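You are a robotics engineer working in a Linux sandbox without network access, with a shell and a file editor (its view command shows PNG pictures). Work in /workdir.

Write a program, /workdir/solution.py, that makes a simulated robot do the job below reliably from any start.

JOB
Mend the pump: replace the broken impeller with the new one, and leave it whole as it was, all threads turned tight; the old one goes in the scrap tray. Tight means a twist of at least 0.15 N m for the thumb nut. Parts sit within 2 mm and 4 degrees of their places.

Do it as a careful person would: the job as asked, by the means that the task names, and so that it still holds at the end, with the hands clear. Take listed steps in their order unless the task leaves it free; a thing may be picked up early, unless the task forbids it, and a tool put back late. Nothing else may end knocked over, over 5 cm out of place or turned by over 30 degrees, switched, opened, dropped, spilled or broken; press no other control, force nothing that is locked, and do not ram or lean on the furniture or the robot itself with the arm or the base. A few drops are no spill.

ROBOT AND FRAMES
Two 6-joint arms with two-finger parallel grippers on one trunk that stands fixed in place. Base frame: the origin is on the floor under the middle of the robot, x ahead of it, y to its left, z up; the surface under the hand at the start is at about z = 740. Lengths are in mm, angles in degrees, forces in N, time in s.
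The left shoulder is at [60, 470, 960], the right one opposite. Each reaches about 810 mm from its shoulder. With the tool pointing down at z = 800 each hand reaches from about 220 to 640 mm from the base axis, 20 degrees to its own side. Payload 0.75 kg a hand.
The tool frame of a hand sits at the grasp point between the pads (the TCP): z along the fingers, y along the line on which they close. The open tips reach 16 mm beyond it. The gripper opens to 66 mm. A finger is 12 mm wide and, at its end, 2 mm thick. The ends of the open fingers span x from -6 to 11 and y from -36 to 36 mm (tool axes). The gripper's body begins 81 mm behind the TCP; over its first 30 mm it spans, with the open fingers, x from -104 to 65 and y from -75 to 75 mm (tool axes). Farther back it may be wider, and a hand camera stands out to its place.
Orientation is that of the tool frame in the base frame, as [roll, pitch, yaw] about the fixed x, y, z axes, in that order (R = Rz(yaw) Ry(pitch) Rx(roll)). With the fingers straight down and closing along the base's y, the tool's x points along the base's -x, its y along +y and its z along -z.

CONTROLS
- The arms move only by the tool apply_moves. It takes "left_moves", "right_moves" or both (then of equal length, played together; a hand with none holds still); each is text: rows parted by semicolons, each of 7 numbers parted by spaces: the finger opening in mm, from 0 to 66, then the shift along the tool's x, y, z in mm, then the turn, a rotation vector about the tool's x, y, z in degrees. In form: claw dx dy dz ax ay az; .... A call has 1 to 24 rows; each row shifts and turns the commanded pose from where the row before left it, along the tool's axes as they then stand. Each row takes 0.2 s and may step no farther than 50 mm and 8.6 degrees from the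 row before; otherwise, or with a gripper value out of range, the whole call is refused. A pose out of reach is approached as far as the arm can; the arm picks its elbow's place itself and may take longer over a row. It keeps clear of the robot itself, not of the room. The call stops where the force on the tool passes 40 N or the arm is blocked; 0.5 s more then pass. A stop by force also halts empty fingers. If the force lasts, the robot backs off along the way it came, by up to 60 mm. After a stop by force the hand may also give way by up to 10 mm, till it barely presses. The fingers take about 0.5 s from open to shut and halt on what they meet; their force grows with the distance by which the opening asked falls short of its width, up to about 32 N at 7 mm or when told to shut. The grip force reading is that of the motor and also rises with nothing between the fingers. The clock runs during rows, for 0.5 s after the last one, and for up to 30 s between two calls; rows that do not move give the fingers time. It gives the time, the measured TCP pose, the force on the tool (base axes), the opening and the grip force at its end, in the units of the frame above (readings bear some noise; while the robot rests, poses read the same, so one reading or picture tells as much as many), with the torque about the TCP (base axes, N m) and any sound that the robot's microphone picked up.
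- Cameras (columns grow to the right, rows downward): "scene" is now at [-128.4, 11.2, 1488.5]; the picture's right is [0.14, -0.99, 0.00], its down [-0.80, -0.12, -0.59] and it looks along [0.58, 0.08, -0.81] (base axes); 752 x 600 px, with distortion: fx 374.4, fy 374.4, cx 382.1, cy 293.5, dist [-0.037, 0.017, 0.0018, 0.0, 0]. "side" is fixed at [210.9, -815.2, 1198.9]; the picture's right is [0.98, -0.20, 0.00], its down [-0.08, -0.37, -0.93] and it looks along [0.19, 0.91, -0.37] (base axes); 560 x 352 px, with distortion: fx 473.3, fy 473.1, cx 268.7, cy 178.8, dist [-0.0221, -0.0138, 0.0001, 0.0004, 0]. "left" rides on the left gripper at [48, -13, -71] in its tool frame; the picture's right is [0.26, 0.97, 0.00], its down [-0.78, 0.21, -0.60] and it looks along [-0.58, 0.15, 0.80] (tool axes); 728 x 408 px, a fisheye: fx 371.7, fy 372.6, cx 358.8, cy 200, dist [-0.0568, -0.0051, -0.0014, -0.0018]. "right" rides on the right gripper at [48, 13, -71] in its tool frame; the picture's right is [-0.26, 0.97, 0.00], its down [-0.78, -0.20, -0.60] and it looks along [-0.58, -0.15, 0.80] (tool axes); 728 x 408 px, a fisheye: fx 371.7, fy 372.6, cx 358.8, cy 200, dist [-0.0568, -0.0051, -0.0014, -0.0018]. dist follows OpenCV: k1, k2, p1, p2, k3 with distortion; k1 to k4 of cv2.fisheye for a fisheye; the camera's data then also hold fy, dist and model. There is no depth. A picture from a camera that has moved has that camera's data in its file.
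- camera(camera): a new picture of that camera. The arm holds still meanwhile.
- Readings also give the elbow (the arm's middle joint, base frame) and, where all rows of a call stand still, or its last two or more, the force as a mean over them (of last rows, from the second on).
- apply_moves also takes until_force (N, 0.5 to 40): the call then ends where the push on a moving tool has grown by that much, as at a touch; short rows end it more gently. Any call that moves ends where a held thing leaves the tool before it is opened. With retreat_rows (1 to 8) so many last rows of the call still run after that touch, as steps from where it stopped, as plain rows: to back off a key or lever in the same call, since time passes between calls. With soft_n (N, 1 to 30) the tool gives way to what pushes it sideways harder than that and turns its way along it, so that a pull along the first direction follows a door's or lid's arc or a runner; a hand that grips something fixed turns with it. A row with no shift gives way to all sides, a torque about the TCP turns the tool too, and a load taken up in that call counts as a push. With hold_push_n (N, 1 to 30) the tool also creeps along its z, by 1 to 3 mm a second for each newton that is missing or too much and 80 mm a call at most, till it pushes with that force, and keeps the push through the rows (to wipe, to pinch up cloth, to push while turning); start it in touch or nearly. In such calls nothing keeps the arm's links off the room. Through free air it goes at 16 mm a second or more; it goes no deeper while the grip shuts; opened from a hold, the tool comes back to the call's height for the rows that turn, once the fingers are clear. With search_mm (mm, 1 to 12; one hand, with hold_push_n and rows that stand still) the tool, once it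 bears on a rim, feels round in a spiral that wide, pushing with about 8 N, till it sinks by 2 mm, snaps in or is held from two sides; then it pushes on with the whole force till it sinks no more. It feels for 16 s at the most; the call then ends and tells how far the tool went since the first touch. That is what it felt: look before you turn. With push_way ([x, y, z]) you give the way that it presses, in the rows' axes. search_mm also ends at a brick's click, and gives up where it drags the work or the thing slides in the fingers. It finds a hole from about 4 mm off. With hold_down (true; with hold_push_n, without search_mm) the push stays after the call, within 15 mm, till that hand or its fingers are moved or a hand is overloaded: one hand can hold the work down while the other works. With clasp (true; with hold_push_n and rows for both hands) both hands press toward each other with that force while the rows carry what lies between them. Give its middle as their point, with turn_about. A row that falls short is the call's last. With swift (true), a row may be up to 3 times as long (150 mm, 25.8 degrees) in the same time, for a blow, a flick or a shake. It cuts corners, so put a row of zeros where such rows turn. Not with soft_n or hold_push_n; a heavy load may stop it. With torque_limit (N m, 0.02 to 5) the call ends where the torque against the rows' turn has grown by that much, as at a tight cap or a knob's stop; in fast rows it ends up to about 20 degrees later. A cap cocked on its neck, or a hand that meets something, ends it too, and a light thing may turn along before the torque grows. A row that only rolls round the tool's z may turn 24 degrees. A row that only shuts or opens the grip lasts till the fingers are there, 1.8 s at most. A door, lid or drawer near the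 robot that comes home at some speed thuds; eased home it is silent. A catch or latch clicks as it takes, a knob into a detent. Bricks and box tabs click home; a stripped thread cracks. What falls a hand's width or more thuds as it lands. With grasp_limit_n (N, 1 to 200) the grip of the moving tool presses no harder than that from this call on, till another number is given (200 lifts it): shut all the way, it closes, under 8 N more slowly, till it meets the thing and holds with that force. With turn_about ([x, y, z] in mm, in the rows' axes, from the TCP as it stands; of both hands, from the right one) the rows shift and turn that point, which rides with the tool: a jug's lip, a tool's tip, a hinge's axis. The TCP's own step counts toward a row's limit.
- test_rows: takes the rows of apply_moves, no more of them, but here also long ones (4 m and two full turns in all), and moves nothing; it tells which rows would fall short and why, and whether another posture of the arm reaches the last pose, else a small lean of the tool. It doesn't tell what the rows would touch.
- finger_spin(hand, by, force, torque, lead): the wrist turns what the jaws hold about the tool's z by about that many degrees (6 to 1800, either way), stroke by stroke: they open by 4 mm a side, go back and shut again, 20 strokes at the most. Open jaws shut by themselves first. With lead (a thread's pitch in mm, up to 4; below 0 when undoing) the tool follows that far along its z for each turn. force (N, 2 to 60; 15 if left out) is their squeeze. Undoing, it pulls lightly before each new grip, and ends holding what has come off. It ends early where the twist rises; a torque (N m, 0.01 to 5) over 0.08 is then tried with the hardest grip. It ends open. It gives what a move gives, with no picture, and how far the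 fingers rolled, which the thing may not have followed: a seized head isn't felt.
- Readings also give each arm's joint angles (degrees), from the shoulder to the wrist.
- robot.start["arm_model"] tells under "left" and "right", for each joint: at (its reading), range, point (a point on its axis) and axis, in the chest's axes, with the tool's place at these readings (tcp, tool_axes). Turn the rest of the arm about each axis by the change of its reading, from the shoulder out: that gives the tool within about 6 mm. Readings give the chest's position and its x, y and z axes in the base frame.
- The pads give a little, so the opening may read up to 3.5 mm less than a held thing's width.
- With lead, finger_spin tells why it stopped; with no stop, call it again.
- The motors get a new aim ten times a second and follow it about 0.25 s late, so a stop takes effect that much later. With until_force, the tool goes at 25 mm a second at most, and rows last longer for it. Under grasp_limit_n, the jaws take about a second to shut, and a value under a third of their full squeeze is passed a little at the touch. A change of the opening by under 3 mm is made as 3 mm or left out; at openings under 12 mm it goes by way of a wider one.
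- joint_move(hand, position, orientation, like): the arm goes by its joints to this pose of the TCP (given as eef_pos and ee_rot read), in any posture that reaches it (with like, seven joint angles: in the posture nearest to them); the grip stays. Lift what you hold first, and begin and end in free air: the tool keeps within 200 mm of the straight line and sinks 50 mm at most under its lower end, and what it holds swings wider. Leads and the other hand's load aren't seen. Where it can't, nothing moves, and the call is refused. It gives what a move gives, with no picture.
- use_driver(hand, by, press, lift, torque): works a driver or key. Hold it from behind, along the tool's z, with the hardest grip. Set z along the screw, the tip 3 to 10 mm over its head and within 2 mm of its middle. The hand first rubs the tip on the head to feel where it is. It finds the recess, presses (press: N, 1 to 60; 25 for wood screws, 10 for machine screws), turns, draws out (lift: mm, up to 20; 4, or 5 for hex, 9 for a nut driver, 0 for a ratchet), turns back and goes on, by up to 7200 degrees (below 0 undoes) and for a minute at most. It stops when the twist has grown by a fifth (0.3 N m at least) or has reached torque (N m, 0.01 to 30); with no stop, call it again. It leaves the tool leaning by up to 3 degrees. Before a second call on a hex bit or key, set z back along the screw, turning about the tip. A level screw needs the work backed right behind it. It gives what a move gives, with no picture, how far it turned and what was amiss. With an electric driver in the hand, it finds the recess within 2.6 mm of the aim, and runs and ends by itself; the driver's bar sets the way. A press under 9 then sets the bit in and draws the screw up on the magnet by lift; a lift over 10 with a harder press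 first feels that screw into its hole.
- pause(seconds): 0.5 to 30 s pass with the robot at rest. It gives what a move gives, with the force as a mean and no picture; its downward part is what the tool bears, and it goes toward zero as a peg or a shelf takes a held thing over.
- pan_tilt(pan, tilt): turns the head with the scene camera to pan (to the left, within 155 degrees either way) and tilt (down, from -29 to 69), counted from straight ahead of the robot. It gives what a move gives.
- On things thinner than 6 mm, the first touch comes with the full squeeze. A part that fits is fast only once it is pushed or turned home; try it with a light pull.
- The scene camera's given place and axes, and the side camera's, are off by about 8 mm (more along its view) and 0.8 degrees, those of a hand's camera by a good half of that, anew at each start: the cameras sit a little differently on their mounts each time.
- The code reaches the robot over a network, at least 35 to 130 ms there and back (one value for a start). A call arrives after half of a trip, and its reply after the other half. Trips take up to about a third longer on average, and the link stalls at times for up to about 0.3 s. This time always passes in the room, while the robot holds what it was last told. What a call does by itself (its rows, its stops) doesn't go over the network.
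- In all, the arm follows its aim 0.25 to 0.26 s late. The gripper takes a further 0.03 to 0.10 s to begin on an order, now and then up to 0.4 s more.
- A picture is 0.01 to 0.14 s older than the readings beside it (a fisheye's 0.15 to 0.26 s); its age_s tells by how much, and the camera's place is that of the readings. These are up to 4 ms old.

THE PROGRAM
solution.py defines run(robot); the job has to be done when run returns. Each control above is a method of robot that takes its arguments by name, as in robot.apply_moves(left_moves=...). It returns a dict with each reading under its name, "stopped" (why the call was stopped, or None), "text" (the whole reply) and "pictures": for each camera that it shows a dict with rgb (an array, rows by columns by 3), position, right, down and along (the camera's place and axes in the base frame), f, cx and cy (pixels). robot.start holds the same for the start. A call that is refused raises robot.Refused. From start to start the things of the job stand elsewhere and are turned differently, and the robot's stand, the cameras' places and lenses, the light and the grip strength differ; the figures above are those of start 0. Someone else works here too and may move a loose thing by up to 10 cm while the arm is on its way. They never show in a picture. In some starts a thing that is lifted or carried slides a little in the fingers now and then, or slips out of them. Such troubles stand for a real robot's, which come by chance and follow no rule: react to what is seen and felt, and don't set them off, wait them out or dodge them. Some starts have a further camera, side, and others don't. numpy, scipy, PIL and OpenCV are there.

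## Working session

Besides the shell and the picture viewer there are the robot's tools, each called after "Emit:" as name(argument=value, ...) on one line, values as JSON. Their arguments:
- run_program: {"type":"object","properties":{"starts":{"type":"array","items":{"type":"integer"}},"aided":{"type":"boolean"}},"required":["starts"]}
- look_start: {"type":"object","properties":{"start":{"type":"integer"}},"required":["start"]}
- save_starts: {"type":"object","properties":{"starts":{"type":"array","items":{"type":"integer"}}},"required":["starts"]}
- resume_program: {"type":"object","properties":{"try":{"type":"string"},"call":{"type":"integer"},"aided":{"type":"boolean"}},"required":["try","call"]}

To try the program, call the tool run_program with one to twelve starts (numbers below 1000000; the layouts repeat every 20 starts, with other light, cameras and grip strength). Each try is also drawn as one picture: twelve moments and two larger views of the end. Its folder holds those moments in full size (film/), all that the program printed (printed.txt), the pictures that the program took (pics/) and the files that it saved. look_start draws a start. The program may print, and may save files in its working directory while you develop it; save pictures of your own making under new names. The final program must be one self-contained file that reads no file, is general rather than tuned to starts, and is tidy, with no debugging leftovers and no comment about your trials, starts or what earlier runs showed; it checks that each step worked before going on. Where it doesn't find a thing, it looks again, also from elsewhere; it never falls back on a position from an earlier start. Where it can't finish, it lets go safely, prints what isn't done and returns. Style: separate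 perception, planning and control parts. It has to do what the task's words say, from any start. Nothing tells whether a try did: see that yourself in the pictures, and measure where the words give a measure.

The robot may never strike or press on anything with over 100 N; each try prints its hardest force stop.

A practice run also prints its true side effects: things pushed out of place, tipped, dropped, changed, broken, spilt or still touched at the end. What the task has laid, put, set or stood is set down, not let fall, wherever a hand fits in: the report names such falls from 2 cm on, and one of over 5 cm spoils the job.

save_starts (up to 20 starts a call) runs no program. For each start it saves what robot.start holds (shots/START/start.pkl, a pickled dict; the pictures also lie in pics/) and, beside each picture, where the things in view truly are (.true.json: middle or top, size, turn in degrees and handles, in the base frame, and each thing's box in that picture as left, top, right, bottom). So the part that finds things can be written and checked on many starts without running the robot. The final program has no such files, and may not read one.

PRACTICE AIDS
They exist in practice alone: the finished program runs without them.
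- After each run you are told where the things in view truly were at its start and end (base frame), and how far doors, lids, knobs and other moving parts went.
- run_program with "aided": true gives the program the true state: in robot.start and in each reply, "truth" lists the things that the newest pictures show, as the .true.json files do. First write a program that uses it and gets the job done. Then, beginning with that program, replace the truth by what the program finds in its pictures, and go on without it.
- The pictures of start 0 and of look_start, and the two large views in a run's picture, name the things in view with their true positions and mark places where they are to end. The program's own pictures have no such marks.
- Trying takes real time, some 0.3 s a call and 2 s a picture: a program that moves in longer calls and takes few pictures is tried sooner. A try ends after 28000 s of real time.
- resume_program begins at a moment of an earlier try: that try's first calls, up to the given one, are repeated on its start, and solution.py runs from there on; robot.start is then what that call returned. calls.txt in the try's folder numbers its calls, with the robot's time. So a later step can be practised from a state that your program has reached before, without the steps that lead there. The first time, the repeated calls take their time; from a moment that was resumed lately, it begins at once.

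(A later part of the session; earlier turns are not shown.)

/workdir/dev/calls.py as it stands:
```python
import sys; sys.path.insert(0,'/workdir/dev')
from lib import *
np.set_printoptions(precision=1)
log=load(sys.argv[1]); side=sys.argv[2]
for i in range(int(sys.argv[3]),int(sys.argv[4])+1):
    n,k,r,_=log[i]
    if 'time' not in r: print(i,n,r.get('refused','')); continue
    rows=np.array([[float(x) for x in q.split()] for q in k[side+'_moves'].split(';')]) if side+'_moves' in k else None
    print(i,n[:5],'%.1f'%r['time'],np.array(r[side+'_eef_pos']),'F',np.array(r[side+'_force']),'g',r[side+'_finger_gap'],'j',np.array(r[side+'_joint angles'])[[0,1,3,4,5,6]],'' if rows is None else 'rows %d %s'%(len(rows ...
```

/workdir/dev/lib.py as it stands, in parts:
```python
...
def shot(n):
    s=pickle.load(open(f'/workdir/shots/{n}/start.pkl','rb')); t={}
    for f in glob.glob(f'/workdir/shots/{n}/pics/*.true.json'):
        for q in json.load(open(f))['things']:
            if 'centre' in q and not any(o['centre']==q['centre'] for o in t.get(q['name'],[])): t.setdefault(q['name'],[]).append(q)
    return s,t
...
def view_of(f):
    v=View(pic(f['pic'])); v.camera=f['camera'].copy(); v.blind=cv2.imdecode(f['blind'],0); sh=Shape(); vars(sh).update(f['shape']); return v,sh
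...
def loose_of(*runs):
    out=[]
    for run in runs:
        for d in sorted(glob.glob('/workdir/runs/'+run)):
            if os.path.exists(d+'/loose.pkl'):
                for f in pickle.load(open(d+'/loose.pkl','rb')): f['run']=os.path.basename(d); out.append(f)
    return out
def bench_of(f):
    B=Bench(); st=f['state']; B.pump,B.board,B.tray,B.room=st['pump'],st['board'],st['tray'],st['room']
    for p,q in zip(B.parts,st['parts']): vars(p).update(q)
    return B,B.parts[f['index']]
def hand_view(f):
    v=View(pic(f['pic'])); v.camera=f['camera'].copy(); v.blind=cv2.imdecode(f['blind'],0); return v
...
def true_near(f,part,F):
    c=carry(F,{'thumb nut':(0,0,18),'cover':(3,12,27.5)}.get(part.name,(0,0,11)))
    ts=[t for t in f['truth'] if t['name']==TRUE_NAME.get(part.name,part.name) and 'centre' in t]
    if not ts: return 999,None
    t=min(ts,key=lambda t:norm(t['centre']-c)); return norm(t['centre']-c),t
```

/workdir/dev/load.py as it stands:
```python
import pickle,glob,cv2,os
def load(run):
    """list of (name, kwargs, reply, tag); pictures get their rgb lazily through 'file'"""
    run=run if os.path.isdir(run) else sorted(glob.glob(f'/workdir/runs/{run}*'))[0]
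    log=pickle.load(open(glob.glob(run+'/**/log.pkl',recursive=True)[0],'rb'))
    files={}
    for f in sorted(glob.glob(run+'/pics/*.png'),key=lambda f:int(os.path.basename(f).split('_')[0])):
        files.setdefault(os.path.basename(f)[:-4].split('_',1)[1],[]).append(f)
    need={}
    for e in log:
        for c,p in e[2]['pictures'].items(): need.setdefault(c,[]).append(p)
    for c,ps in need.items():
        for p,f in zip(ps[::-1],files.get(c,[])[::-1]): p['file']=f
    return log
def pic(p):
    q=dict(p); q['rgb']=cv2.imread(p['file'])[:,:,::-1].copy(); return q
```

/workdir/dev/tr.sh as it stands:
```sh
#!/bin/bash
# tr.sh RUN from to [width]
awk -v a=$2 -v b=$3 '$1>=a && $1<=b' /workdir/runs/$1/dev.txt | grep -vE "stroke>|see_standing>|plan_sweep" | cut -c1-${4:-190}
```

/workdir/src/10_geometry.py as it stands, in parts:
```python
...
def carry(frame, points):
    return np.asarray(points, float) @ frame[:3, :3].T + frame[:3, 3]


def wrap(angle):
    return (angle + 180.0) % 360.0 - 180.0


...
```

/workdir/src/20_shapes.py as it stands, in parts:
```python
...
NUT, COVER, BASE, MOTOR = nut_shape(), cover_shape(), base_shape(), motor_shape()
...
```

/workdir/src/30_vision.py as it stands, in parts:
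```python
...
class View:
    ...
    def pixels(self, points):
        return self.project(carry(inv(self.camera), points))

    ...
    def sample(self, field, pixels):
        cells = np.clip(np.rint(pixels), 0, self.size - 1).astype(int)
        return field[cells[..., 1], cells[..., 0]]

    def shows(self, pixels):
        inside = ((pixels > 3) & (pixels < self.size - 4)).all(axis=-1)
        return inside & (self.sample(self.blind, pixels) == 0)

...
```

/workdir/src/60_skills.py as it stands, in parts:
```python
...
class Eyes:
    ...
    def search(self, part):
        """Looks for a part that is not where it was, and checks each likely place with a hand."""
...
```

```bash
cd /workdir && dev/tr.sh 041_start46 672 800 200 | grep -vE "grip>|see_pump>" | head -32; echo; grep -E "SLIP|sight_loose|take |recover|set_down|##|!!" runs/041_start53/dev.txt | awk '$1>330 && $1<800' | cut -c1-170 | head -48
```

```text
 672  974    see_held> 0.72/69 d [ 0.3  0.  -0.1  0.2  0.2  0.3] (507.5 132.5 771.0 y-173.0 t47.5) true [499, 145, 785] y-59 t47
 673  975    !! None left hand out of reach, approached as far as the arm can: row 1 (row 1: joint 6 at its end
 674  976    !! None left hand out of reach, approached as far as the arm can: row 1 (row 1: joint 6 at its end
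 674  976    let_go p [496.3 153.4 791. ] F [14.2 -5.9 -4.5] tw 0.09 gap 22.3
 677  979     !! None left hand out of reach, approached as far as the arm can: row 4 (row 4: joint 6 at its end
 679  980    sight_loose> True thumb nut at (506.2 133.6 740.5 y-172.5 t46.8) -> (522.1 125.3 748.0 y115.0 t81.2) true [518, 92, 751] y95 t81
 680  985   !! None left hand out of reach, approached as far as the arm can: row 1 (row 1: joint 6 at its end
 682  986   sight_loose> True thumb nut at (522.1 125.3 748.0 y115.0 t81.2) -> (522.8 126.2 747.6 y115.0 t81.4) true [518, 92, 751] y95 t81
 682  986   take thumb nut left h115 l-30 c0.0
 686  993    settle> n1 [ 2.3 -0.8  2.8] reach 461
 688  994    sight_loose> False thumb nut at (522.8 126.2 747.6 y115.0 t81.4) -> (522.8 126.2 747.6 y115.0 t81.4) true [518, 92, 751] y95 t81
 688  994  recover ***** the thumb nut is gone
 693 1005  mount ===== thumb nut
 696 1010   sight_loose> False thumb nut at (522.8 126.2 747.6 y115.0 t81.4) -> (522.8 126.2 747.6 y115.0 t81.4) true [518, 92, 751] y95 t81
 696 1010   search thumb nut
 705 1027    sight_loose> True thumb nut at (504.7 94.7 740.0 y0.0 t0.0) -> (532.1 107.0 747.9 y-126.0 t80.9) true [518, 92, 751] y95 t81
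 705 1027   take thumb nut left h-126 l24 c26.9
 711 1041    settle> n1 [-1.3 -0.4 -0.3] reach 596
 713 1042    sight_loose> True thumb nut at (532.1 107.0 747.9 y-126.0 t80.9) -> (533.2 107.1 748.6 y-126.0 t80.8) true [518, 92, 751] y95 t81
 722 1052    REFUSED it found no way there; nothing moved
 722 1052  recover ***** it found no way there; nothing moved
 727 1059  mount ===== thumb nut
 730 1063   sight_loose> True thumb nut at (533.2 107.1 748.6 y-126.0 t80.8) -> (532.9 106.2 748.7 y-126.0 t80.4) true [519, 91, 751] y58 t81
 730 1063   take thumb nut left h-125 l24 c27.6
 739 1076    settle> n2 [-1.3  0.3 -1.6] reach 597
 741 1078    sight_loose> True thumb nut at (532.9 106.2 748.7 y-126.0 t80.4) -> (533.9 106.7 748.3 y-123.5 t80.8) true [519, 91, 751] y58 t81
 747 1086    REFUSED it found no way there; nothing moved
 747 1086  recover ***** it found no way there; nothing moved
 752 1093  mount ===== thumb nut
 755 1098   sight_loose> True thumb nut at (533.9 106.7 748.3 y-123.5 t80.8) -> (530.2 106.5 747.2 y-127.1 t81.3) true [516, 93, 751] y119 t81
 755 1098   take thumb nut left h-127 l24 c26.6
 762 1113    settle> n2 [-0.2 -0.1 -0.1] reach 596

 332  460    sight_loose> True thumb nut at (443.8 357.2 746.0 y0.0 t0.0) -> (436.0 337.0 752.6 y72.8 t81.4) true [437, 359, 757] y126 t81
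 332  460   take thumb nut left h73 l-30 c0.4
 341  479    sight_loose> True thumb nut at (436.0 337.0 752.6 y72.8 t81.4) -> (436.3 338.0 752.8 y72.8 t81.8) true [437, 359, 757] y126 t81
 350  490   set_down thumb nut (465.4 214.1 747.0 y-118.9 t6.3)
 352  497    !! None left hand out of reach, approached as far as the arm can: row 14 (row 14: joint 6 at its e
 353  498    !! None left hand out of reach, approached as far as the arm can: row 1 (row 1: joint 6 at its end
 356  500    !! None left hand out of reach, approached as far as the arm can: row 1 (row 1: joint 6 at its end
 357  502    !! None left hand out of reach, approached as far as the arm can: row 7 (row 7: joint 6 at its end
 360  505     !! None left hand out of reach, approached as far as the arm can: row 4 (row 4: joint 6 at its end
 362  506    sight_loose> False thumb nut at (475.3 254.7 747.0 y-162.1 t44.8) -> (475.3 254.7 747.0 y-162.1 t44.8) true [495, 291, 758] y127 t77
 363  511   !! None left hand out of reach, approached as far as the arm can: row 1 (row 1: joint 6 at its end
 365  512   sight_loose> False thumb nut at (475.3 254.7 747.0 y-162.1 t44.8) -> (475.3 254.7 747.0 y-162.1 t44.8) true [495, 291, 758] y127 t77
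 373  528    sight_loose> True thumb nut at (502.9 288.0 746.0 y0.0 t0.0) -> (482.8 275.1 754.1 y32.3 t81.0) true [495, 291, 758] y127 t77
 373  528   take thumb nut left h32 l-30 c0.0
 379  540    sight_loose> True thumb nut at (482.8 275.1 754.1 y32.3 t81.0) -> (486.6 275.5 754.6 y32.3 t81.0) true [495, 291, 758] y127 t77
 408  575  recover ***** the fingers did not close on the thumb nut
 416  585   sight_loose> False thumb nut at (486.6 275.5 754.6 y32.3 t81.0) -> (486.6 275.5 754.6 y32.3 t81.0) true [505, 234, 757] y71 t81
 425  602    sight_loose> True thumb nut at (511.4 226.5 746.0 y0.0 t0.0) -> (491.1 233.0 754.6 y-14.9 t80.8) true [505, 234, 757] y71 t81
 425  602   take thumb nut left h-15 l0 c0.0
 433  616    sight_loose> True thumb nut at (491.1 233.0 754.6 y-14.9 t80.8) -> (491.0 233.1 756.1 y-14.9 t80.7) true [505, 234, 757] y71 t81
 445  630   set_down thumb nut (395.8 203.8 755.0 y-0.0 t81.0)
 457  646    sight_loose> True thumb nut at (397.2 203.9 755.0 y1.1 t80.9) -> (397.4 204.2 755.7 y1.1 t80.9) true [414, 208, 757] y85 t81
 460  649   sight_loose> True thumb nut at (397.4 204.2 755.7 y1.1 t80.9) -> (397.5 204.6 755.0 y1.1 t80.9) true [414, 208, 757] y85 t81
 460  649   take thumb nut left h0 l-30 c0.0
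 466  656    sight_loose> True thumb nut at (397.5 204.6 755.0 y1.1 t80.9) -> (401.0 203.4 752.7 y1.1 t81.6) true [414, 208, 757] y85 t81
 487  680   set_down thumb nut (464.0 213.8 746.8 y-119.0 t4.8)
 499  698    sight_loose> True thumb nut at (469.9 215.3 746.8 y-119.5 t0.0) -> (471.2 216.7 745.7 y-119.5 t0.0) true [466, 220, 764] y-64 t0
 502  703   sight_loose> True thumb nut at (471.2 216.7 745.7 y-119.5 t0.0) -> (469.2 215.2 744.9 y-119.5 t0.0) true [466, 220, 764] y-64 t0
 502  703   take thumb nut left h-32 l0 c0.0
 511  712    sight_loose> True thumb nut at (469.2 215.2 744.9 y-119.5 t0.0) -> (468.9 215.4 744.8 y-119.5 t0.0) true [466, 220, 764] y-64 t0
 583  791  ## RESULT mount transit True 407 s
 583  791  ## BEGIN remove lift
 586  795   take thumb nut left h-45 l0 c0.0
 604  817   set_down thumb nut (528.0 204.0 746.0 y0.0 t0.0)
 604  817    ## SLIP thumb nut (431.3 103.9 860.3 y-122.5 t0.5)
 605  821  recover ***** the held thing left the tool
 613  830    sight_loose> True thumb nut at (430.7 104.0 818.0 y-122.3 t0.0) -> (429.3 104.5 817.2 y-122.3 t0.0) true [427, 110, 836] y-81 t0
 633  856   !! stopped in row 8 (left hand): the held thing left the tool; the comman
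 633  856  recover ***** the left arm stopped: stopped in row 8 (left hand): the held thing left the tool; the commanded pose is now the measured one
 660  891   !! stopped in row 8 (left hand): the held thing left the tool; the comman
 660  891  recover ***** the left arm stopped: stopped in row 8 (left hand): the held thing left the tool; the commanded pose is now the measured one
 686  925   take thumb nut left h-44 l0 c0.0
 704  944   set_down thumb nut (312.0 138.0 740.0 y0.0 t0.0)
 716  957    sight_loose> True thumb nut at (314.6 137.8 740.0 y-136.3 t0.0) -> (313.9 138.1 739.2 y-136.3 t0.0) true [312, 140, 758] y-94 t0
 716  957  ## RESULT remove lift True 166 s
 716  957  ## BEGIN mount lift
 719  960   sight_loose> True thumb nut at (313.9 138.1 739.2 y-136.3 t0.0) -> (313.5 137.7 738.8 y-136.3 t0.0) true [312, 140, 758] y-94 t0
 719  960   take thumb nut left h-53 l0 c0.0
```

View /workdir/start0/pics/000_side.png

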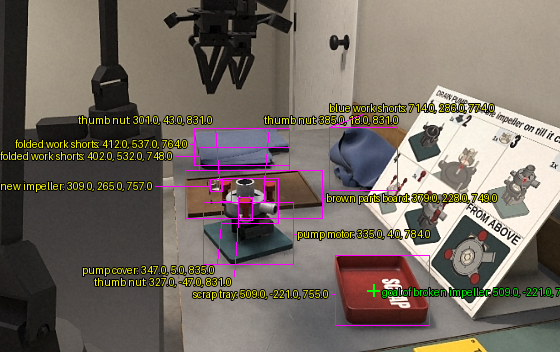

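```bash
cd /workdir && awk '$1>=613 && $1<=690' runs/041_start53/dev.txt | cut -c1-170 | grep -v "see_pump" | head -44; python3 dev/calls.py 041_start53 left 628 634 | cut -c1-220
```

```text
 613  830    see_standing> 0.86/58 d [ 0.4 -1.4 -0.8  0.6 -0.   0. ] (429.3 104.5 817.2 y-122.3 t0.6) true [427, 110, 836] y-81 t0
 613  830    sight_loose> True thumb nut at (430.7 104.0 818.0 y-122.3 t0.0) -> (429.3 104.5 817.2 y-122.3 t0.0) true [427, 110, 836] y-81 t0
 613  830  remove ===== thumb nut
 616  834   survey> pump (424.1 52.4 740.0 y-122.3 t0.0) board (455.0 273.8 740.0 y-90.0 t0.0) true [446, 279, 749] y-89 t0 tray (409.4 -148.3 740.0 y-81.4 t0.0) true [40
 622  843   settle> n1 [-0.4 -0.5  0.3] reach 535
 624  844   sight_mounted> thumb nut [-0.   0.3  4.4 -0.  -0.1 -0. ] true [427, 110, 836] y-81 t0
 630  850   settle> n2 [ 0.2  0.4 -0. ] reach 530
 631  851   plan_sweep> [-50.8 154.2]
 633  856   !! stopped in row 8 (left hand): the held thing left the tool; the comman
 633  856  recover ***** the left arm stopped: stopped in row 8 (left hand): the held thing left the tool; the commanded pose is now the measured one
 635  859   grip> p [430.9 119.6 850.3] F [ 4.6 -4.4  0.4] tw 0.00 gap 30.1
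 638  862   grip> p [ 327.9 -400.6 1018.7] F [0.  0.1 0.4] tw 0.00 gap 66.0
 638  862  remove ===== thumb nut
 642  867   survey> pump (423.8 52.9 740.0 y-121.8 t0.0) board (454.9 273.7 740.0 y-90.0 t0.0) true [446, 279, 749] y-89 t0 tray (409.3 -148.3 740.0 y-81.4 t0.0) true [40
 646  874   forget_pump>
 649  878   settle> n1 [-0.2  0.1 -0.3] reach 540
 651  878   sight_mounted> thumb nut [ 0.  -0.   5.   0.  -0.1  0. ] true [434, 108, 836] y-85 t0
 657  885   settle> n2 [ 0.4  0.1 -0.3] reach 536
 658  886   plan_sweep> [-160.3  159.7]
 660  891   !! stopped in row 8 (left hand): the held thing left the tool; the comman
 660  891  recover ***** the left arm stopped: stopped in row 8 (left hand): the held thing left the tool; the commanded pose is now the measured one
 662  893   grip> p [437.4 115.9 850.4] F [ 3.2 -2.3  1.2] tw 0.01 gap 30.1
 665  897   grip> p [ 327.9 -400.6 1018.7] F [ 0.6 -0.1  0.2] tw 0.03 gap 66.0
 665  897  remove ===== thumb nut
 669  902   survey> pump (428.4 52.0 740.0 y-124.3 t0.0) board (454.9 273.8 740.0 y-90.0 t0.0) true [446, 279, 749] y-89 t0 tray (409.3 -148.2 740.0 y-81.4 t0.0) true [40
 673  909   forget_pump>
 676  913   settle> n1 [ 0.3 -0.4 -0.3] reach 549
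 678  914   sight_mounted> thumb nut [ 0.   0.2  3.3 -0.2 -0.1  0. ] true [442, 105, 836] y-85 t0
 681  918   settle> n1 [ 0.3  0.1 -0.5] reach 545
 682  918   plan_sweep> [  4.6 109.6]
 684  922   stroke> -105 undone 2303 p [445.1 100.1 846.8] F [ 2.2 -1.7  1.9] tw 0.28 gap 22.6
 686  925   take thumb nut left h-44 l0 c0.0
628 apply 848.6 [456.3 143.3 900.9] F [-1.2 -0.3 -3.8] g 32.9 j [ 41.6  37.6  64.3  -5.3  81.1 -42.6] rows 5 [ 28.4  34.3 -57.3  -3.6   0.9   0.5]  
629 joint 849.5 [430.1 114.2 882.4] F [ 0.8 -0.6  2.7] g 32.9 j [ 44.7  38.3  66.4  -2.2  78.  -39.7]   
630 joint 850.3 [430.  114.1 860. ] F [ 1.  -0.7  1.9] g 32.9 j [ 44.7  39.8  68.3  -2.2  74.7 -39.4]   
631 apply 851.0 [429.8 114.2 859.7] F [ 0.8 -1.8  1.8] g 32.9 j [ 44.7  39.8  68.3  -2.2  74.7 -39.4] rows 1 [ 0.1  1.9 -4.1 -0.4 -0.5  0.1]  
632 apply 852.9 [430.1 114.1 858.8] F [ 3.  -4.6  0.9] g 32.9 j [  44.7   39.8   68.5   -2.2   74.3 -153.7] rows 6 [  0.    0.    0.    0.    0.  114.9]  
633 apply 856.1 [430.5 128.5 860.5] F [ 2.7 -3.4  3.1] g 0.0 j [ 43.7  39.5  68.9  -2.8  76.7 -18.2] rows 10 [   0.    0.    0.    0.    0. -205.]  stopped in row 8 (left hand): 
634 pause 857.2 [430.5 128.5 860.5] F [ 2.8 -2.1  2.7] g 0.0 j [ 43.7  39.5  68.9  -2.7  76.7 -18.2]   
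```

```bash
cd /workdir && cat > dev/drift.py <<'EOF'
import sys; sys.path.insert(0,'/workdir/dev')
from lib import *
import re
tot={}
for d in sorted(sum([glob.glob('/workdir/runs/'+a) for a in sys.argv[1:]],[])):
    log=load(d); lines=[l for l in open(d+'/dev.txt') if re.match(r' *\d+ +\d+ ',l)]
    tr=[(i,np.array(t['centre'][:2]),t['yaw']) for i,e in enumerate(log) for t in e[2].get('truth',[]) if t['name']=='pump motor' and 'centre' in t]
    for (i,a,ya),(k,b,yb) in zip(tr,tr[1:]):
        ls=[l for l in lines if i<int(l.split()[0])<=k]; st=[l for l in ls if 'stroke>' in l]; sw=[l.split('>')[1].strip() for l in ls if 'plan_sweep' in l]
        m=norm(a-b)+abs(wrap(ya-yb))
        if sw:
            lo,hi=map(float,sw[0].strip('[] ').split()); key=int((hi-lo)//40*40); e=tot.setdefault(key,[0,0.,0]); e[0]+=len(st); e[1]+=m*(m>2.5); e[2]+=1
        if m>3.5: print(os.path.basename(d),i,k,'moved',b-a,wrap(yb-ya),'strokes',len(st),sw,[l.split()[2] for l in ls if 'stroke' not in l and 'see_' not in l][:6])
print(sorted(tot.items()))
EOF
python3 dev/drift.py '038_*' '040_*' '041_*' | cut -c1-200
```

```text
041_start52 701 702 moved [-2. -2.] -1.0 strokes 0 [] ['mount']
041_start52 702 703 moved [  1. -15.] 11.0 strokes 0 [] []
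041_start52 703 704 moved [ 4. -6.] 1.0 strokes 0 [] ['!!', 'recover']
041_start53 632 633 moved [ 5. -1.] -3.0 strokes 0 [] ['!!', 'recover']
041_start53 659 660 moved [ 6. -3.] -3.0 strokes 0 [] ['!!', 'recover']
[(40, [0, np.float64(0.0), 695]), (80, [0, np.float64(0.0), 284]), (120, [0, np.float64(0.0), 70]), (160, [0, np.float64(0.0), 7]), (200, [0, np.float64(0.0), 33]), (240, [0, np.float64(0.0), 1]), (32
```

```bash
cd /workdir && cat > dev/drift.py <<'EOF'
import sys; sys.path.insert(0,'/workdir/dev')
from lib import *
import re
for d in sorted(sum([glob.glob('/workdir/runs/'+a) for a in sys.argv[1:]],[])):
    log=load(d); lines=[l for l in open(d+'/dev.txt') if re.match(r' *\d+ +\d+ ',l)]
    tr={i:np.r_[t['centre'][:2],t['yaw']] for i,e in enumerate(log) for t in e[2].get('truth',[]) if t['name']=='pump motor' and 'centre' in t}
    at=lambda i:tr[min(tr,key=lambda k:abs(k-i))]
    marks=[(int(l.split()[0]),' '.join(l.split()[2:5])) for l in lines if '=====' in l]+[(len(log)-1,'')]; o=''
    for (i,name),(k,_) in zip(marks,marks[1:]):
        ls=[l for l in lines if i<=int(l.split()[0])<k]; st=[l for l in ls if 'stroke>' in l]; sw=[np.ptp(list(map(float,l.split('>')[1].strip('[] \n').split()))) for l in ls if 'plan_sweep' in l]
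        m=at(k)-at(i)
        if sw and (norm(m[:2])+abs(m[2])>2.5 or max(sw)>160): o+=' | %s sw%d-%d n%d/%d d%.0f,%.0f'%(name[:3],min(sw),max(sw),len(st),len(sw),norm(m[:2]),m[2])
        elif norm(m[:2])+abs(m[2])>2.5: o+=' | %s d%.0f,%.0f'%(name.replace('=====',''),norm(m[:2]),m[2])
    print(os.path.basename(d),o)
EOF
python3 dev/drift.py '038_*' '040_*' '041_*' | cut -c1-220
```

```text
038_start0  | rem sw65-75 n33/6 d3,1 | rem sw210-210 n11/1 d1,0 | rem sw320-320 n8/3 d1,-1 | mou sw49-65 n38/10 d2,2 | mou sw105-115 n21/2 d2,-1
038_start11  | rem sw90-210 n24/7 d0,0
038_start12  | rem sw320-320 n8/2 d0,0 | rem sw320-320 n8/3 d1,1 | mou sw65-320 n15/5 d0,0 | mou sw59-320 n21/6 d6,3 | mou sw215-320 n8/2 d1,0
038_start13  | rem sw205-215 n11/2 d0,0 | rem sw95-320 n20/6 d1,0 | mou sw45-45 n51/18 d2,1 | mou sw120-210 n18/3 d0,0 | mou sw95-130 n23/5 d2,-2
038_start14  | rem sw105-205 n20/6 d0,0 | rem sw50-110 n38/14 d4,-2 | mou sw45-50 n47/17 d4,3
038_start15  | rem sw75-80 n30/21 d7,4 | rem sw100-320 n20/6 d0,0
038_start3  | rem sw70-320 n11/4 d1,0 | rem sw65-320 n20/6 d1,1 | rem sw105-320 n15/2 d1,0
038_start4  | rem sw115-210 n16/4 d0,0
038_start5  | rem sw45-45 n52/14 d3,1 | rem sw125-205 n13/2 d1,0
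038_start7  | rem sw45-50 n49/20 d4,-2 | rem sw105-320 n15/3 d0,0 | mou sw85-105 n26/8 d2,-1 | mou sw205-205 n12/3 d1,-1
038_start8  | rem sw320-320 n8/3 d2,-1 | rem sw100-205 n19/6 d1,1 | rem sw205-205 n12/1 d1,-1 | mou sw65-320 n20/6 d1,0 | mou sw100-325 n22/3 d0,-1
038_start9  | rem sw70-320 n11/4 d2,-1 | rem sw70-320 n19/4 d1,1 | rem sw105-205 n18/2 d0,0 | mou sw65-320 n15/6 d1,-1 | mou sw70-320 n22/4 d1,0
040_start21  | rem sw325-325 n7/3 d0,1 | rem sw105-325 n12/2 d0,-1 | rem sw110-320 n16/4 d0,0 | mou sw65-320 n15/5 d1,1
040_start22  | rem sw120-210 n12/3 d0,-1 | mou sw140-150 n16/13 d3,1 | mou sw205-320 n10/4 d1,0
040_start23  | rem sw320-320 n8/2 d0,0 | mou sw70-320 n27/6 d2,-2 | mou sw65-115 n31/4 d2,1 | mou sw320-320 n7/2 d0,0
040_start25  | rem sw45-45 n52/24 d2,2 | mou sw55-55 n42/13 d3,1
040_start26  | rem sw85-320 n12/4 d0,1 | rem sw60-320 n23/6 d1,0 | mou sw105-320 n21/2 d0,0
040_start30  | rem sw49-60 n53/31 d4,2 | rem sw100-320 n18/11 d2,1 | mou sw55-65 n38/13 d7,4 | mou sw105-320 n14/4 d0,0 | mou sw85-320 n20/17 d2,0
040_start31  | mou sw40-40 n58/7 d2,-1
040_start35  | rem sw255-255 n9/1 d1,0 | rem sw100-320 n18/5 d0,0 | rem sw95-320 n20/15 d0,0 | mou sw70-80 n30/10 d7,4 | mou sw100-320 n14/6 d1,-1 | mou sw110-320 n17/11 d0,0
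040_start36  | rem sw70-320 n27/9 d0,0 | rem sw105-165 n15/2 d1,1
040_start37 
040_start38  | rem sw80-320 n14/4 d0,0 | mou sw59-65 n37/10 d2,1 | mou sw70-320 n14/3 d1,0
040_start39  | rem sw110-215 n17/5 d0,0 | mou sw100-165 n19/6 d2,2
041_start40  | rem sw205-210 n11/2 d1,0
041_start41  | rem sw325-325 n7/2 d0,1 | rem sw130-320 n12/3 d0,0
041_start43 
041_start46 
041_start47  | rem sw210-210 n11/1 d1,0
041_start48  | rem sw70-320 n15/2 d2,0 | rem sw210-210 n11/1 d1,-1 | rem sw210-210 n11/1 d1,0
041_start49  | rem sw170-325 n8/6 d0,0 | rem sw325-325 n7/2 d0,0 | rem sw110-205 n16/2 d0,0
041_start52  | rem sw110-320 n10/2 d0,0 | mount  thumb d4,-1 | mount  thumb d22,12
041_start53  | rem sw210-320 n9/3 d0,0 | rem sw205-205 n0/1 d5,-3 | rem sw320-320 n0/1 d7,-3
041_start57  | rem sw325-325 n7/1 d0,0
041_start58  | rem sw325-325 n7/4 d0,0 | mou sw205-210 n11/2 d1,1
041_start59  | rem sw100-320 n12/4 d1,1 | rem sw205-205 n12/1 d0,-1 | mou sw130-320 n9/2 d0,0
```

```bash
cd /workdir && grep -E "stroke>|plan_sweep|find_fingers|calibrate>" runs/041_start53/dev.txt | cut -c1-150; python3 dev/calls.py 041_start53 left 655 662 | cut -c1-170; python3 - <<'EOF'
import sys; sys.path.insert(0,'/workdir/dev')
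from lib import *
log=load('041_start53')
for i in list(range(628,636))+list(range(657,662)):
    e=log[i][2]; print(i,[(t['name'][:6],t['centre'],t['yaw'],t.get('tilt')) for t in e.get('truth',[]) if 'centre' in t and (t['name']=='pump motor' or t['name']=='thumb nut' and t['centre'][1]>90)],e.get('left_finger_force'),e.get('left_torque'),e.get('heard'))
print(log[633][1]); print(log[633][2]['text'][:600])
EOF
```

```text
   9   12   find_fingers> 1.00/120 [ 5.3 -0.7 -1.6 -0.2  0.4  0.4]
  21   26  calibrate> [-0.4 -0.9  1.4 -1.9 -3.2  0.7] (421.8 50.5 740.0 y-123.1 t0.0)
  26   31   find_fingers> 0.97/120 [ 2.1  3.5  4.4 -0.3  0.3  0.4]
  38   46  calibrate> [-0.6 -0.8  1.3  0.3 -0.2  2. ] (423.8 52.7 740.0 y-122.5 t0.0)
  60   71   plan_sweep> [-160.6  159.4]
  62   77   stroke> -320 undone 319 p [430.8 103.4 848.6] F [-1.5  1.6  2.5] tw 0.10 gap 22.3
  64   84   stroke> -320 undone 638 p [430.9 103.1 848.5] F [-2.5  1.6 -2.7] tw 0.09 gap 22.3
  66   92   stroke> -320 undone 957 p [430.3 104.5 849. ] F [ 1.1 -1.1  2.1] tw 0.10 gap 22.6
  68  100   stroke> -320 undone 1275 p [430.6 103.7 848.5] F [-2.6  3.8 -2.5] tw 0.11 gap 22.6
  78  112   plan_sweep> [-160.6  159.4]
  80  118   stroke> -320 undone 1594 p [430.4 104.1 848. ] F [-2.7  1.  -0.9] tw 0.09 gap 22.3
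  90  129   plan_sweep> [-50.7 159.3]
  92  134   stroke> -210 undone 1803 p [429.5 104.1 848.2] F [ 2.8 -1.5  2.2] tw 0.15 gap 22.3
  94  141   stroke> -210 undone 2011 p [429.3 104.1 848.4] F [ 1.3 -1.9  1.5] tw 0.15 gap 22.6
  96  146   stroke> -210 undone 2220 p [429.1 103.9 848.7] F [-2.2  2.2 -1.2] tw 0.07 gap 22.6
  98  153   stroke> -210 undone 2429 p [429.2 103.9 849. ] F [-0.6  0.7 -0.1] tw 0.07 gap 22.3
 631  851   plan_sweep> [-50.8 154.2]
 658  886   plan_sweep> [-160.3  159.7]
 682  918   plan_sweep> [  4.6 109.6]
 684  922   stroke> -105 undone 2303 p [445.1 100.1 846.8] F [ 2.2 -1.7  1.9] tw 0.28 gap 22.6
655 apply 883.4 [462.8 142.9 901.4] F [-0.9 -1.  -3.8] g 32.9 j [ 41.2  38.9  61.8  -5.4  82.5 -43. ] rows 5 [ 28.6  34.5 -57.8  -3.6   1.    0.4]  
656 joint 884.3 [436.7 112.9 882.3] F [ 0.7 -0.6  2.2] g 32.9 j [ 44.3  39.8  63.8  -2.2  79.4 -40.1]   
657 joint 885.1 [437.1 112.4 860.1] F [ 1.3 -0.4  3.3] g 32.9 j [ 44.3  41.3  65.5  -2.1  76.2 -39.9]   
658 apply 885.8 [436.7 112.7 859.9] F [-0.8  1.1  0.8] g 32.9 j [ 44.3  41.3  65.5  -2.1  76.3 -40. ] rows 1 [-0.1  2.1 -3.9 -0.1 -0.4  0.1]  
659 apply 888.0 [436.3 112.  859.6] F [ 1.2 -2.   0.5] g 32.9 j [  44.2   41.4   65.5   -1.8   76.2 -159.4] rows 7 [  0.    0.    0.    0.    0.  119.7]  
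660 apply 891.2 [436.7 124.7 860.1] F [ 2.4 -2.2  3.1] g 0.0 j [43.3 41.2 65.8 -2.1 78.2 -8.4] rows 15 [   0.    0.    0.    0.    0. -320.]  stopped in row 8 (left hand)
661 pause 892.2 [436.6 124.7 860.1] F [ 2.  -2.7  2.6] g 0.0 j [43.3 41.1 65.8 -2.1 78.2 -8.4]   
662 apply 893.4 [438.  124.8 860.2] F [ 3.2 -2.3  1.2] g 30.1 j [43.3 41.1 65.9 -2.2 78.  -8.4] rows 2 [0. 0. 0. 0. 0. 0.]  
628 [('pump m', [421.0, 58.0, 784.0], -121.0, 0), ('thumb ', [427.0, 110.0, 836.0], -81.0, 0)] 0.0 [-0.11, -0.03, 0.07] None
629 [('pump m', [421.0, 58.0, 784.0], -121.0, 0), ('thumb ', [427.0, 110.0, 836.0], -81.0, 0)] 0.1 [0.11, -0.04, -0.05] None
630 [('pump m', [421.0, 58.0, 784.0], -121.0, 0), ('thumb ', [427.0, 110.0, 836.0], -81.0, 0)] 0.0 [0.05, 0.03, -0.1] None
631 [('pump m', [421.0, 58.0, 784.0], -121.0, 0), ('thumb ', [427.0, 110.0, 836.0], -81.0, 0)] 0.2 [0.09, 0.02, 0.03] None
632 [('pump m', [421.0, 58.0, 784.0], -121.0, 0), ('thumb ', [427.0, 110.0, 836.0], -81.0, 0)] 0.1 [0.06, -0.04, 0.04] None
633 [('pump m', [426.0, 57.0, 784.0], -124.0, 0), ('thumb ', [434.0, 108.0, 836.0], -89.0, 0)] 11.9 [-0.02, -0.01, -0.03] None
634 [('pump m', [426.0, 57.0, 784.0], -124.0, 0), ('thumb ', [434.0, 108.0, 836.0], -89.0, 0)] 11.0 [0.12, 0.05, 0.0] None
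635 [('pump m', [426.0, 57.0, 784.0], -124.0, 0), ('thumb ', [434.0, 108.0, 836.0], -85.0, 0)] 0.0 [0.1, 0.04, 0.0] None
657 [('pump m', [426.0, 57.0, 784.0], -124.0, 0), ('thumb ', [434.0, 108.0, 836.0], -85.0, 0)] 0.0 [0.05, 0.03, -0.05] None
658 [('pump m', [426.0, 57.0, 784.0], -124.0, 0), ('thumb ', [434.0, 108.0, 836.0], -85.0, 0)] 0.0 [0.1, -0.03, 0.08] None
659 [('pump m', [426.0, 57.0, 784.0], -124.0, 0), ('thumb ', [434.0, 108.0, 836.0], -85.0, 0)] 0.2 [0.11, 0.01, 0.05] None
660 [('pump m', [432.0, 54.0, 784.0], -127.0, 0), ('thumb ', [442.0, 105.0, 836.0], -85.0, 0)] 25.5 [-0.03, -0.01, 0.01] None
661 [('pump m', [432.0, 54.0, 784.0], -127.0, 0), ('thumb ', [442.0, 105.0, 836.0], -85.0, 0)] 25.3 [0.08, 0.11, 0.01] None
{'left_moves': '0.000 0.000 0.000 0.000 0.000 0.000 0.000; 0.000 0.000 0.000 -0.000 0.000 0.000 -22.778; 0.000 0.000 0.000 -0.000 0.000 0.000 -22.778; 0.000 0.000 0.000 -0.000 0.000 0.000 -22.778; 0.000 0.000 0.000 -0.000 0.000 0.000 -22.778; 0.000 0.000 0.000 -0.000 0.000 0.000 -22.778; 0.000 0.000 0.000 -0.000 0.000 0.000 -22.778; 0.000 0.000 0.000 -0.000 0.000 0.000 -22.778; 0.000 0.000 0.000 -0.000 0.000 0.000 -22.778; 0.000 0.000 0.000 -0.000 0.000 0.000 -22.778', 'grasp_limit_n': 22}
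time: 856.1
left_eef_pos: [430.5, 128.5, 860.5]
left_ee_rot: [179.1, -5.6, 117.4]
left_force: [2.7, -3.4, 3.1]
left_torque: [-0.02, -0.01, -0.03]
left_finger_gap: 0.0
left_finger_force: 11.9
left_joint angles: [43.7, 39.5, 0.0, 68.9, -2.8, 76.7, -18.2]
left_elbow: [230.9, 306.0, 1153.9]
right_eef_pos: [333.6, -397.1, 1031.6]
right_ee_rot: [178.8, 1.8, -177.3]
right_force: [-0.4, 0.0, 0.2]
right_torque: [0.0, 0.03, -0.02]
right_finger_gap: 66.0
right_finger_force: 0.0
right_joint angles: [14.3, -15.3, 0.0, 111.9, 0.8, 81.5, 11.4]
right_elbow: [38.9, -475.0, 1265.0]
left joints allow a turn abou
```

```bash
cd /workdir && python3 - <<'EOF'
import sys; sys.path.insert(0,'/workdir/dev')
from lib import *
import re
n=0
for d in sorted(glob.glob('runs/04[01]_*')):
    log=load(d); o=[]
    for l in open(d+'/dev.txt'):
        m=re.match(r' *(\d+) +\d+ +stroke> (-?\d+) undone (-?\d+) p \[(.*?)\] .* tw (\S+) gap (\S+)',l)
        if not m: continue
        i,a,u=int(m[1]),int(m[2]),int(m[3]); p=np.array(m[4].split(),float)
        def yaw(k):
            c=[t for t in log[k][2].get('truth',[]) if t['name']=='thumb nut' and 'centre' in t and norm(t['centre'][:2]-p[:2])<25]
            return c[0]['yaw'] if c else np.nan
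        side='left' if 'left_moves' in log[i][1] else 'right'
        roll=log[i][2][side+'_joint angles'][6]-log[i-1][2][side+'_joint angles'][6]
        miss=min(abs(wrap(yaw(i)-yaw(i-1)+a)),abs(wrap(yaw(i)-yaw(i-1)-a*0+a))); n+=1
        if miss>20 and u>300: o.append('%d:a%d u%d miss%.0f tw%s'%(i,a,u,miss,m[5]))
    if o: print(d[5:],o[:9],len(o))
print(n)
EOF
```

```text
040_start30 ['1783:a95 u916 miss94 tw-0.36', '1785:a95 u822 miss95 tw-0.34', '1787:a95 u729 miss95 tw-0.34', '1789:a95 u636 miss95 tw-0.32', '1791:a95 u543 miss95 tw-0.37', '1793:a95 u450 miss95 tw-0.31', '1795:a95 u357 miss95 tw-0.31'] 7
041_start46 ['919:a-100 u2298 miss98 tw0.40'] 1
041_start47 ['129:a-120 u2318 miss119 tw0.30'] 1
041_start52 ['151:a-115 u2313 miss114 tw0.25'] 1
041_start53 ['684:a-105 u2303 miss105 tw0.28'] 1
041_start57 ['224:a-110 u2308 miss109 tw0.21'] 1
2295
```

```bash
cd /workdir && cat /tmp/r1.txt /tmp/r2.txt | tail -3; python3 - <<'EOF'
import sys; sys.path.insert(0,'/workdir/dev')
from lib import *
L=loose_of('041*'); by={}
for f in L:
    B,p=bench_of(f)
    if not f['found']: continue
    d,t=true_near(f,p,f['frame']); v=hand_view(f); im=v.image; red=(im[...,0]-im[...,1:].max(2))/(im[...,0]+20)
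    if p.shape is NUT:
        px=v.pixels(carry(f['frame'],[(0,0,z) for z in range(4,34,4)])); r=v.sample(red,px)[v.shows(px)]
        if len(r): by.setdefault((f['run'][-2:],'nut' if d<20 else 'false'),[]).append(np.median(r))
    px=v.pixels(carry(B.board,[(x,y,6) for x in range(-90,91,30) for y in range(-130,131,30)])); r=v.sample(red,px)[v.shows(px)]
    if len(r)>8: by.setdefault((f['run'][-2:],'board'),[]).append(np.median(r))
for k in sorted(by,key=lambda k:k[::-1]): print(k,len(by[k]),np.percentile(by[k],[0,10,50,100]))
EOF
```

```text
041_start57 526 77
041_start53 1274 195
041_start40 620 60
('40', 'board') 1 [0.18 0.18 0.18 0.18]
('41', 'board') 10 [0.13 0.13 0.13 0.14]
('43', 'board') 15 [0.17 0.19 0.19 0.19]
('46', 'board') 37 [0.2  0.2  0.21 0.21]
('47', 'board') 12 [0.19 0.19 0.19 0.19]
('48', 'board') 11 [0.13 0.13 0.13 0.15]
('52', 'board') 24 [0.17 0.17 0.17 0.21]
('53', 'board') 44 [0.16 0.16 0.17 0.2 ]
('57', 'board') 6 [0.05 0.05 0.14 0.22]
('58', 'board') 12 [0.18 0.19 0.2  0.21]
('59', 'board') 15 [0.08 0.16 0.17 0.18]
('46', 'false') 3 [0.01 0.01 0.04 0.04]
('47', 'false') 7 [-0.02 -0.02 -0.01  0.01]
('52', 'false') 7 [-0.08 -0.07 -0.05 -0.01]
('40', 'nut') 3 [0.53 0.53 0.55 0.57]
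('41', 'nut') 5 [0.5  0.51 0.55 0.57]
('43', 'nut') 23 [0.34 0.43 0.5  0.57]
('46', 'nut') 50 [0.41 0.43 0.51 0.57]
('47', 'nut') 10 [0.47 0.48 0.5  0.54]
('48', 'nut') 3 [0.5  0.5  0.52 0.55]
('52', 'nut') 20 [0.39 0.43 0.47 0.53]
('53', 'nut') 51 [0.13 0.41 0.47 0.58]
('57', 'nut') 18 [0.44 0.47 0.52 0.61]
('58', 'nut') 5 [0.51 0.52 0.55 0.6 ]
('59', 'nut') 5 [0.5  0.5  0.51 0.56]
```

```bash
cd /workdir && ls runs/*/fits.pkl | wc -l; python3 - <<'EOF'
import sys; sys.path.insert(0,'/workdir/dev')
from lib import *
# redness of true nuts in the hand pictures of all full runs, from the truth (top of the knob, searched within a few px)
out=[]
for d in sorted(glob.glob('runs/03[68]_*')+glob.glob('runs/040_*')):
    log=load(d); vals=[]
    cams=[(e,c,p) for e in log if e[0]=='camera' for c,p in e[2]['pictures'].items() if c!='scene' and 'file' in p]
    for e,c,p in cams[::5]:
        for t in e[2].get('truth',[]):
            if t['name']=='thumb nut' and 'centre' in t and t['centre'][2]<770 and 'box' in t:
                x0,y0,x1,y1=[int(x) for x in t['box']]
                if x1-x0<40 or min(x0,y0)<3 or y1>400 or x1>720: continue
                im=cv2.GaussianBlur(cv2.imread(p['file'])[y0:y1,x0:x1,::-1].astype(np.float32),(0,0),.7); red=(im[...,0]-im[...,1:].max(2))/(im[...,0]+20)
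                if (red>.2).mean()>.2: vals.append(np.percentile(red[red>.2],30))
    out.append((d[5:],len(vals),round(min(vals),2) if vals else None))
print(out); print([k for k in t])
EOF
```

```text
20
[('036_start0', 0, None), ('036_start1', 0, None), ('036_start10', 0, None), ('036_start11', 0, None), ('036_start2', 0, None), ('036_start3', 0, None), ('036_start6', 0, None), ('036_start8', 0, None), ('038_start0', 0, None), ('038_start11', 0, None), ('038_start12', 0, None), ('038_start13', 0, None), ('038_start14', 0, None), ('038_start15', 0, None), ('038_start3', 0, None), ('038_start4', 0, None), ('038_start5', 0, None), ('038_start7', 0, None), ('038_start8', 0, None), ('038_start9', 0, None), ('040_start21', 0, None), ('040_start22', 0, None), ('040_start23', 0, None), ('040_start25', 0, None), ('040_start26', 0, None), ('040_start30', 0, None), ('040_start31', 0, None), ('040_start35', 0, None), ('040_start36', 0, None), ('040_start37', 0, None), ('040_start38', 0, None), ('040_start39', 0, None)]
['name', 'centre', 'size', 'yaw', 'tilt', 'foot_top_z']
```

```bash
cd /workdir && python3 - <<'EOF'
import sys; sys.path.insert(0,'/workdir/dev')
from lib import *
import re
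# redness along the axis of the fits that the runs' traces recorded (camera pose from the picture is only rough, so use blobs)
out=[]
for d in sorted(glob.glob('runs/03[68]_*')+glob.glob('runs/040_*')):
    log=load(d); vals=[]
    calls=[int(l.split()[0]) for l in open(d+'/dev.txt') if 'see_standing>' in l and re.search(r'true \[\d+, -?\d+, 7(58|64)\]',l)]
    for i in calls:
        for c,p in log[i][2]['pictures'].items():
            im=cv2.GaussianBlur(cv2.imread(p['file'])[100:330,260:460,::-1].astype(np.float32),(0,0),.7); red=(im[...,0]-im[...,1:].max(2))/(im[...,0]+20)
            r=np.sort(red.ravel())[::-1]; vals.append(r[1200])
    out.append((d[5:].replace('start',''),len(vals),round(float(min(vals)),2) if vals else None))
print(out)
EOF
```

```text
[('036_0', 3, 0.5), ('036_1', 3, 0.55), ('036_10', 9, 0.21), ('036_11', 0, None), ('036_2', 9, 0.55), ('036_3', 3, 0.53), ('036_6', 3, 0.52), ('036_8', 3, 0.48), ('038_0', 9, 0.07), ('038_11', 9, 0.24), ('038_12', 9, 0.25), ('038_13', 9, 0.51), ('038_14', 9, 0.02), ('038_15', 3, 0.49), ('038_3', 3, 0.49), ('038_4', 9, 0.29), ('038_5', 3, 0.51), ('038_7', 9, 0.4), ('038_8', 9, 0.1), ('038_9', 9, 0.19), ('040_21', 16, 0.09), ('040_22', 9, 0.56), ('040_23', 9, 0.14), ('040_25', 9, 0.08), ('040_26', 9, 0.49), ('040_30', 9, 0.07), ('040_31', 9, 0.2), ('040_35', 9, 0.04), ('040_36', 9, 0.14), ('040_37', 9, 0.23), ('040_38', 9, 0.15), ('040_39', 9, 0.08)]
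```

```bash
cd /workdir && python3 - <<'EOF'
import sys; sys.path.insert(0,'/workdir/dev')
from lib import *
out=[]
for d in sorted(glob.glob('runs/0[34]*/fits.pkl')):
    if '041' in d: continue
    vals=[]
    for f in pickle.load(open(d,'rb')):
        if f['tag'] in('standing','held') and len(f['shape']['solids'])==3 and f['share']>.55:
            v,sh=view_of(f); im=v.image; red=(im[...,0]-im[...,1:].max(2))/(im[...,0]+20)
            px=v.pixels(carry(f['frame'],[(0,0,z) for z in range(4,34,4)])); r=v.sample(red,px)[v.shows(px)]
            if len(r)>3: vals.append(np.median(r))
    if vals: out.append((d[5:-9].replace('start',''),len(vals),round(float(min(vals)),2)))
print(out)
for n in range(20):
    s,t=shot(n); im=cv2.GaussianBlur(s['pictures']['left']['rgb'].astype(np.float32),(0,0),.7); o=[]
    for c in ('left','right'):
        im=cv2.GaussianBlur(s['pictures'][c]['rgb'].astype(np.float32),(0,0),.7); o.append(int(im.mean()))
    print(n,o,end='; ')
EOF
```

```text
[('036_0', 9, 0.43), ('036_1', 9, 0.46), ('036_10', 35, 0.39), ('036_2', 35, 0.4), ('036_3', 9, 0.51), ('036_6', 9, 0.48), ('036_8', 9, 0.46), ('040_21', 18, 0.44)]
0 [99, 101]; 1 [139, 131]; 2 [104, 114]; 3 [104, 130]; 4 [120, 128]; 5 [118, 119]; 6 [103, 122]; 7 [131, 139]; 8 [114, 101]; 9 [89, 113]; 10 [100, 124]; 11 [114, 114]; 12 [109, 122]; 13 [112, 122]; 14 [109, 110]; 15 [129, 145]; 16 [88, 111]; 17 [131, 132]; 18 [98, 118]; 19 [125, 112]; 
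```

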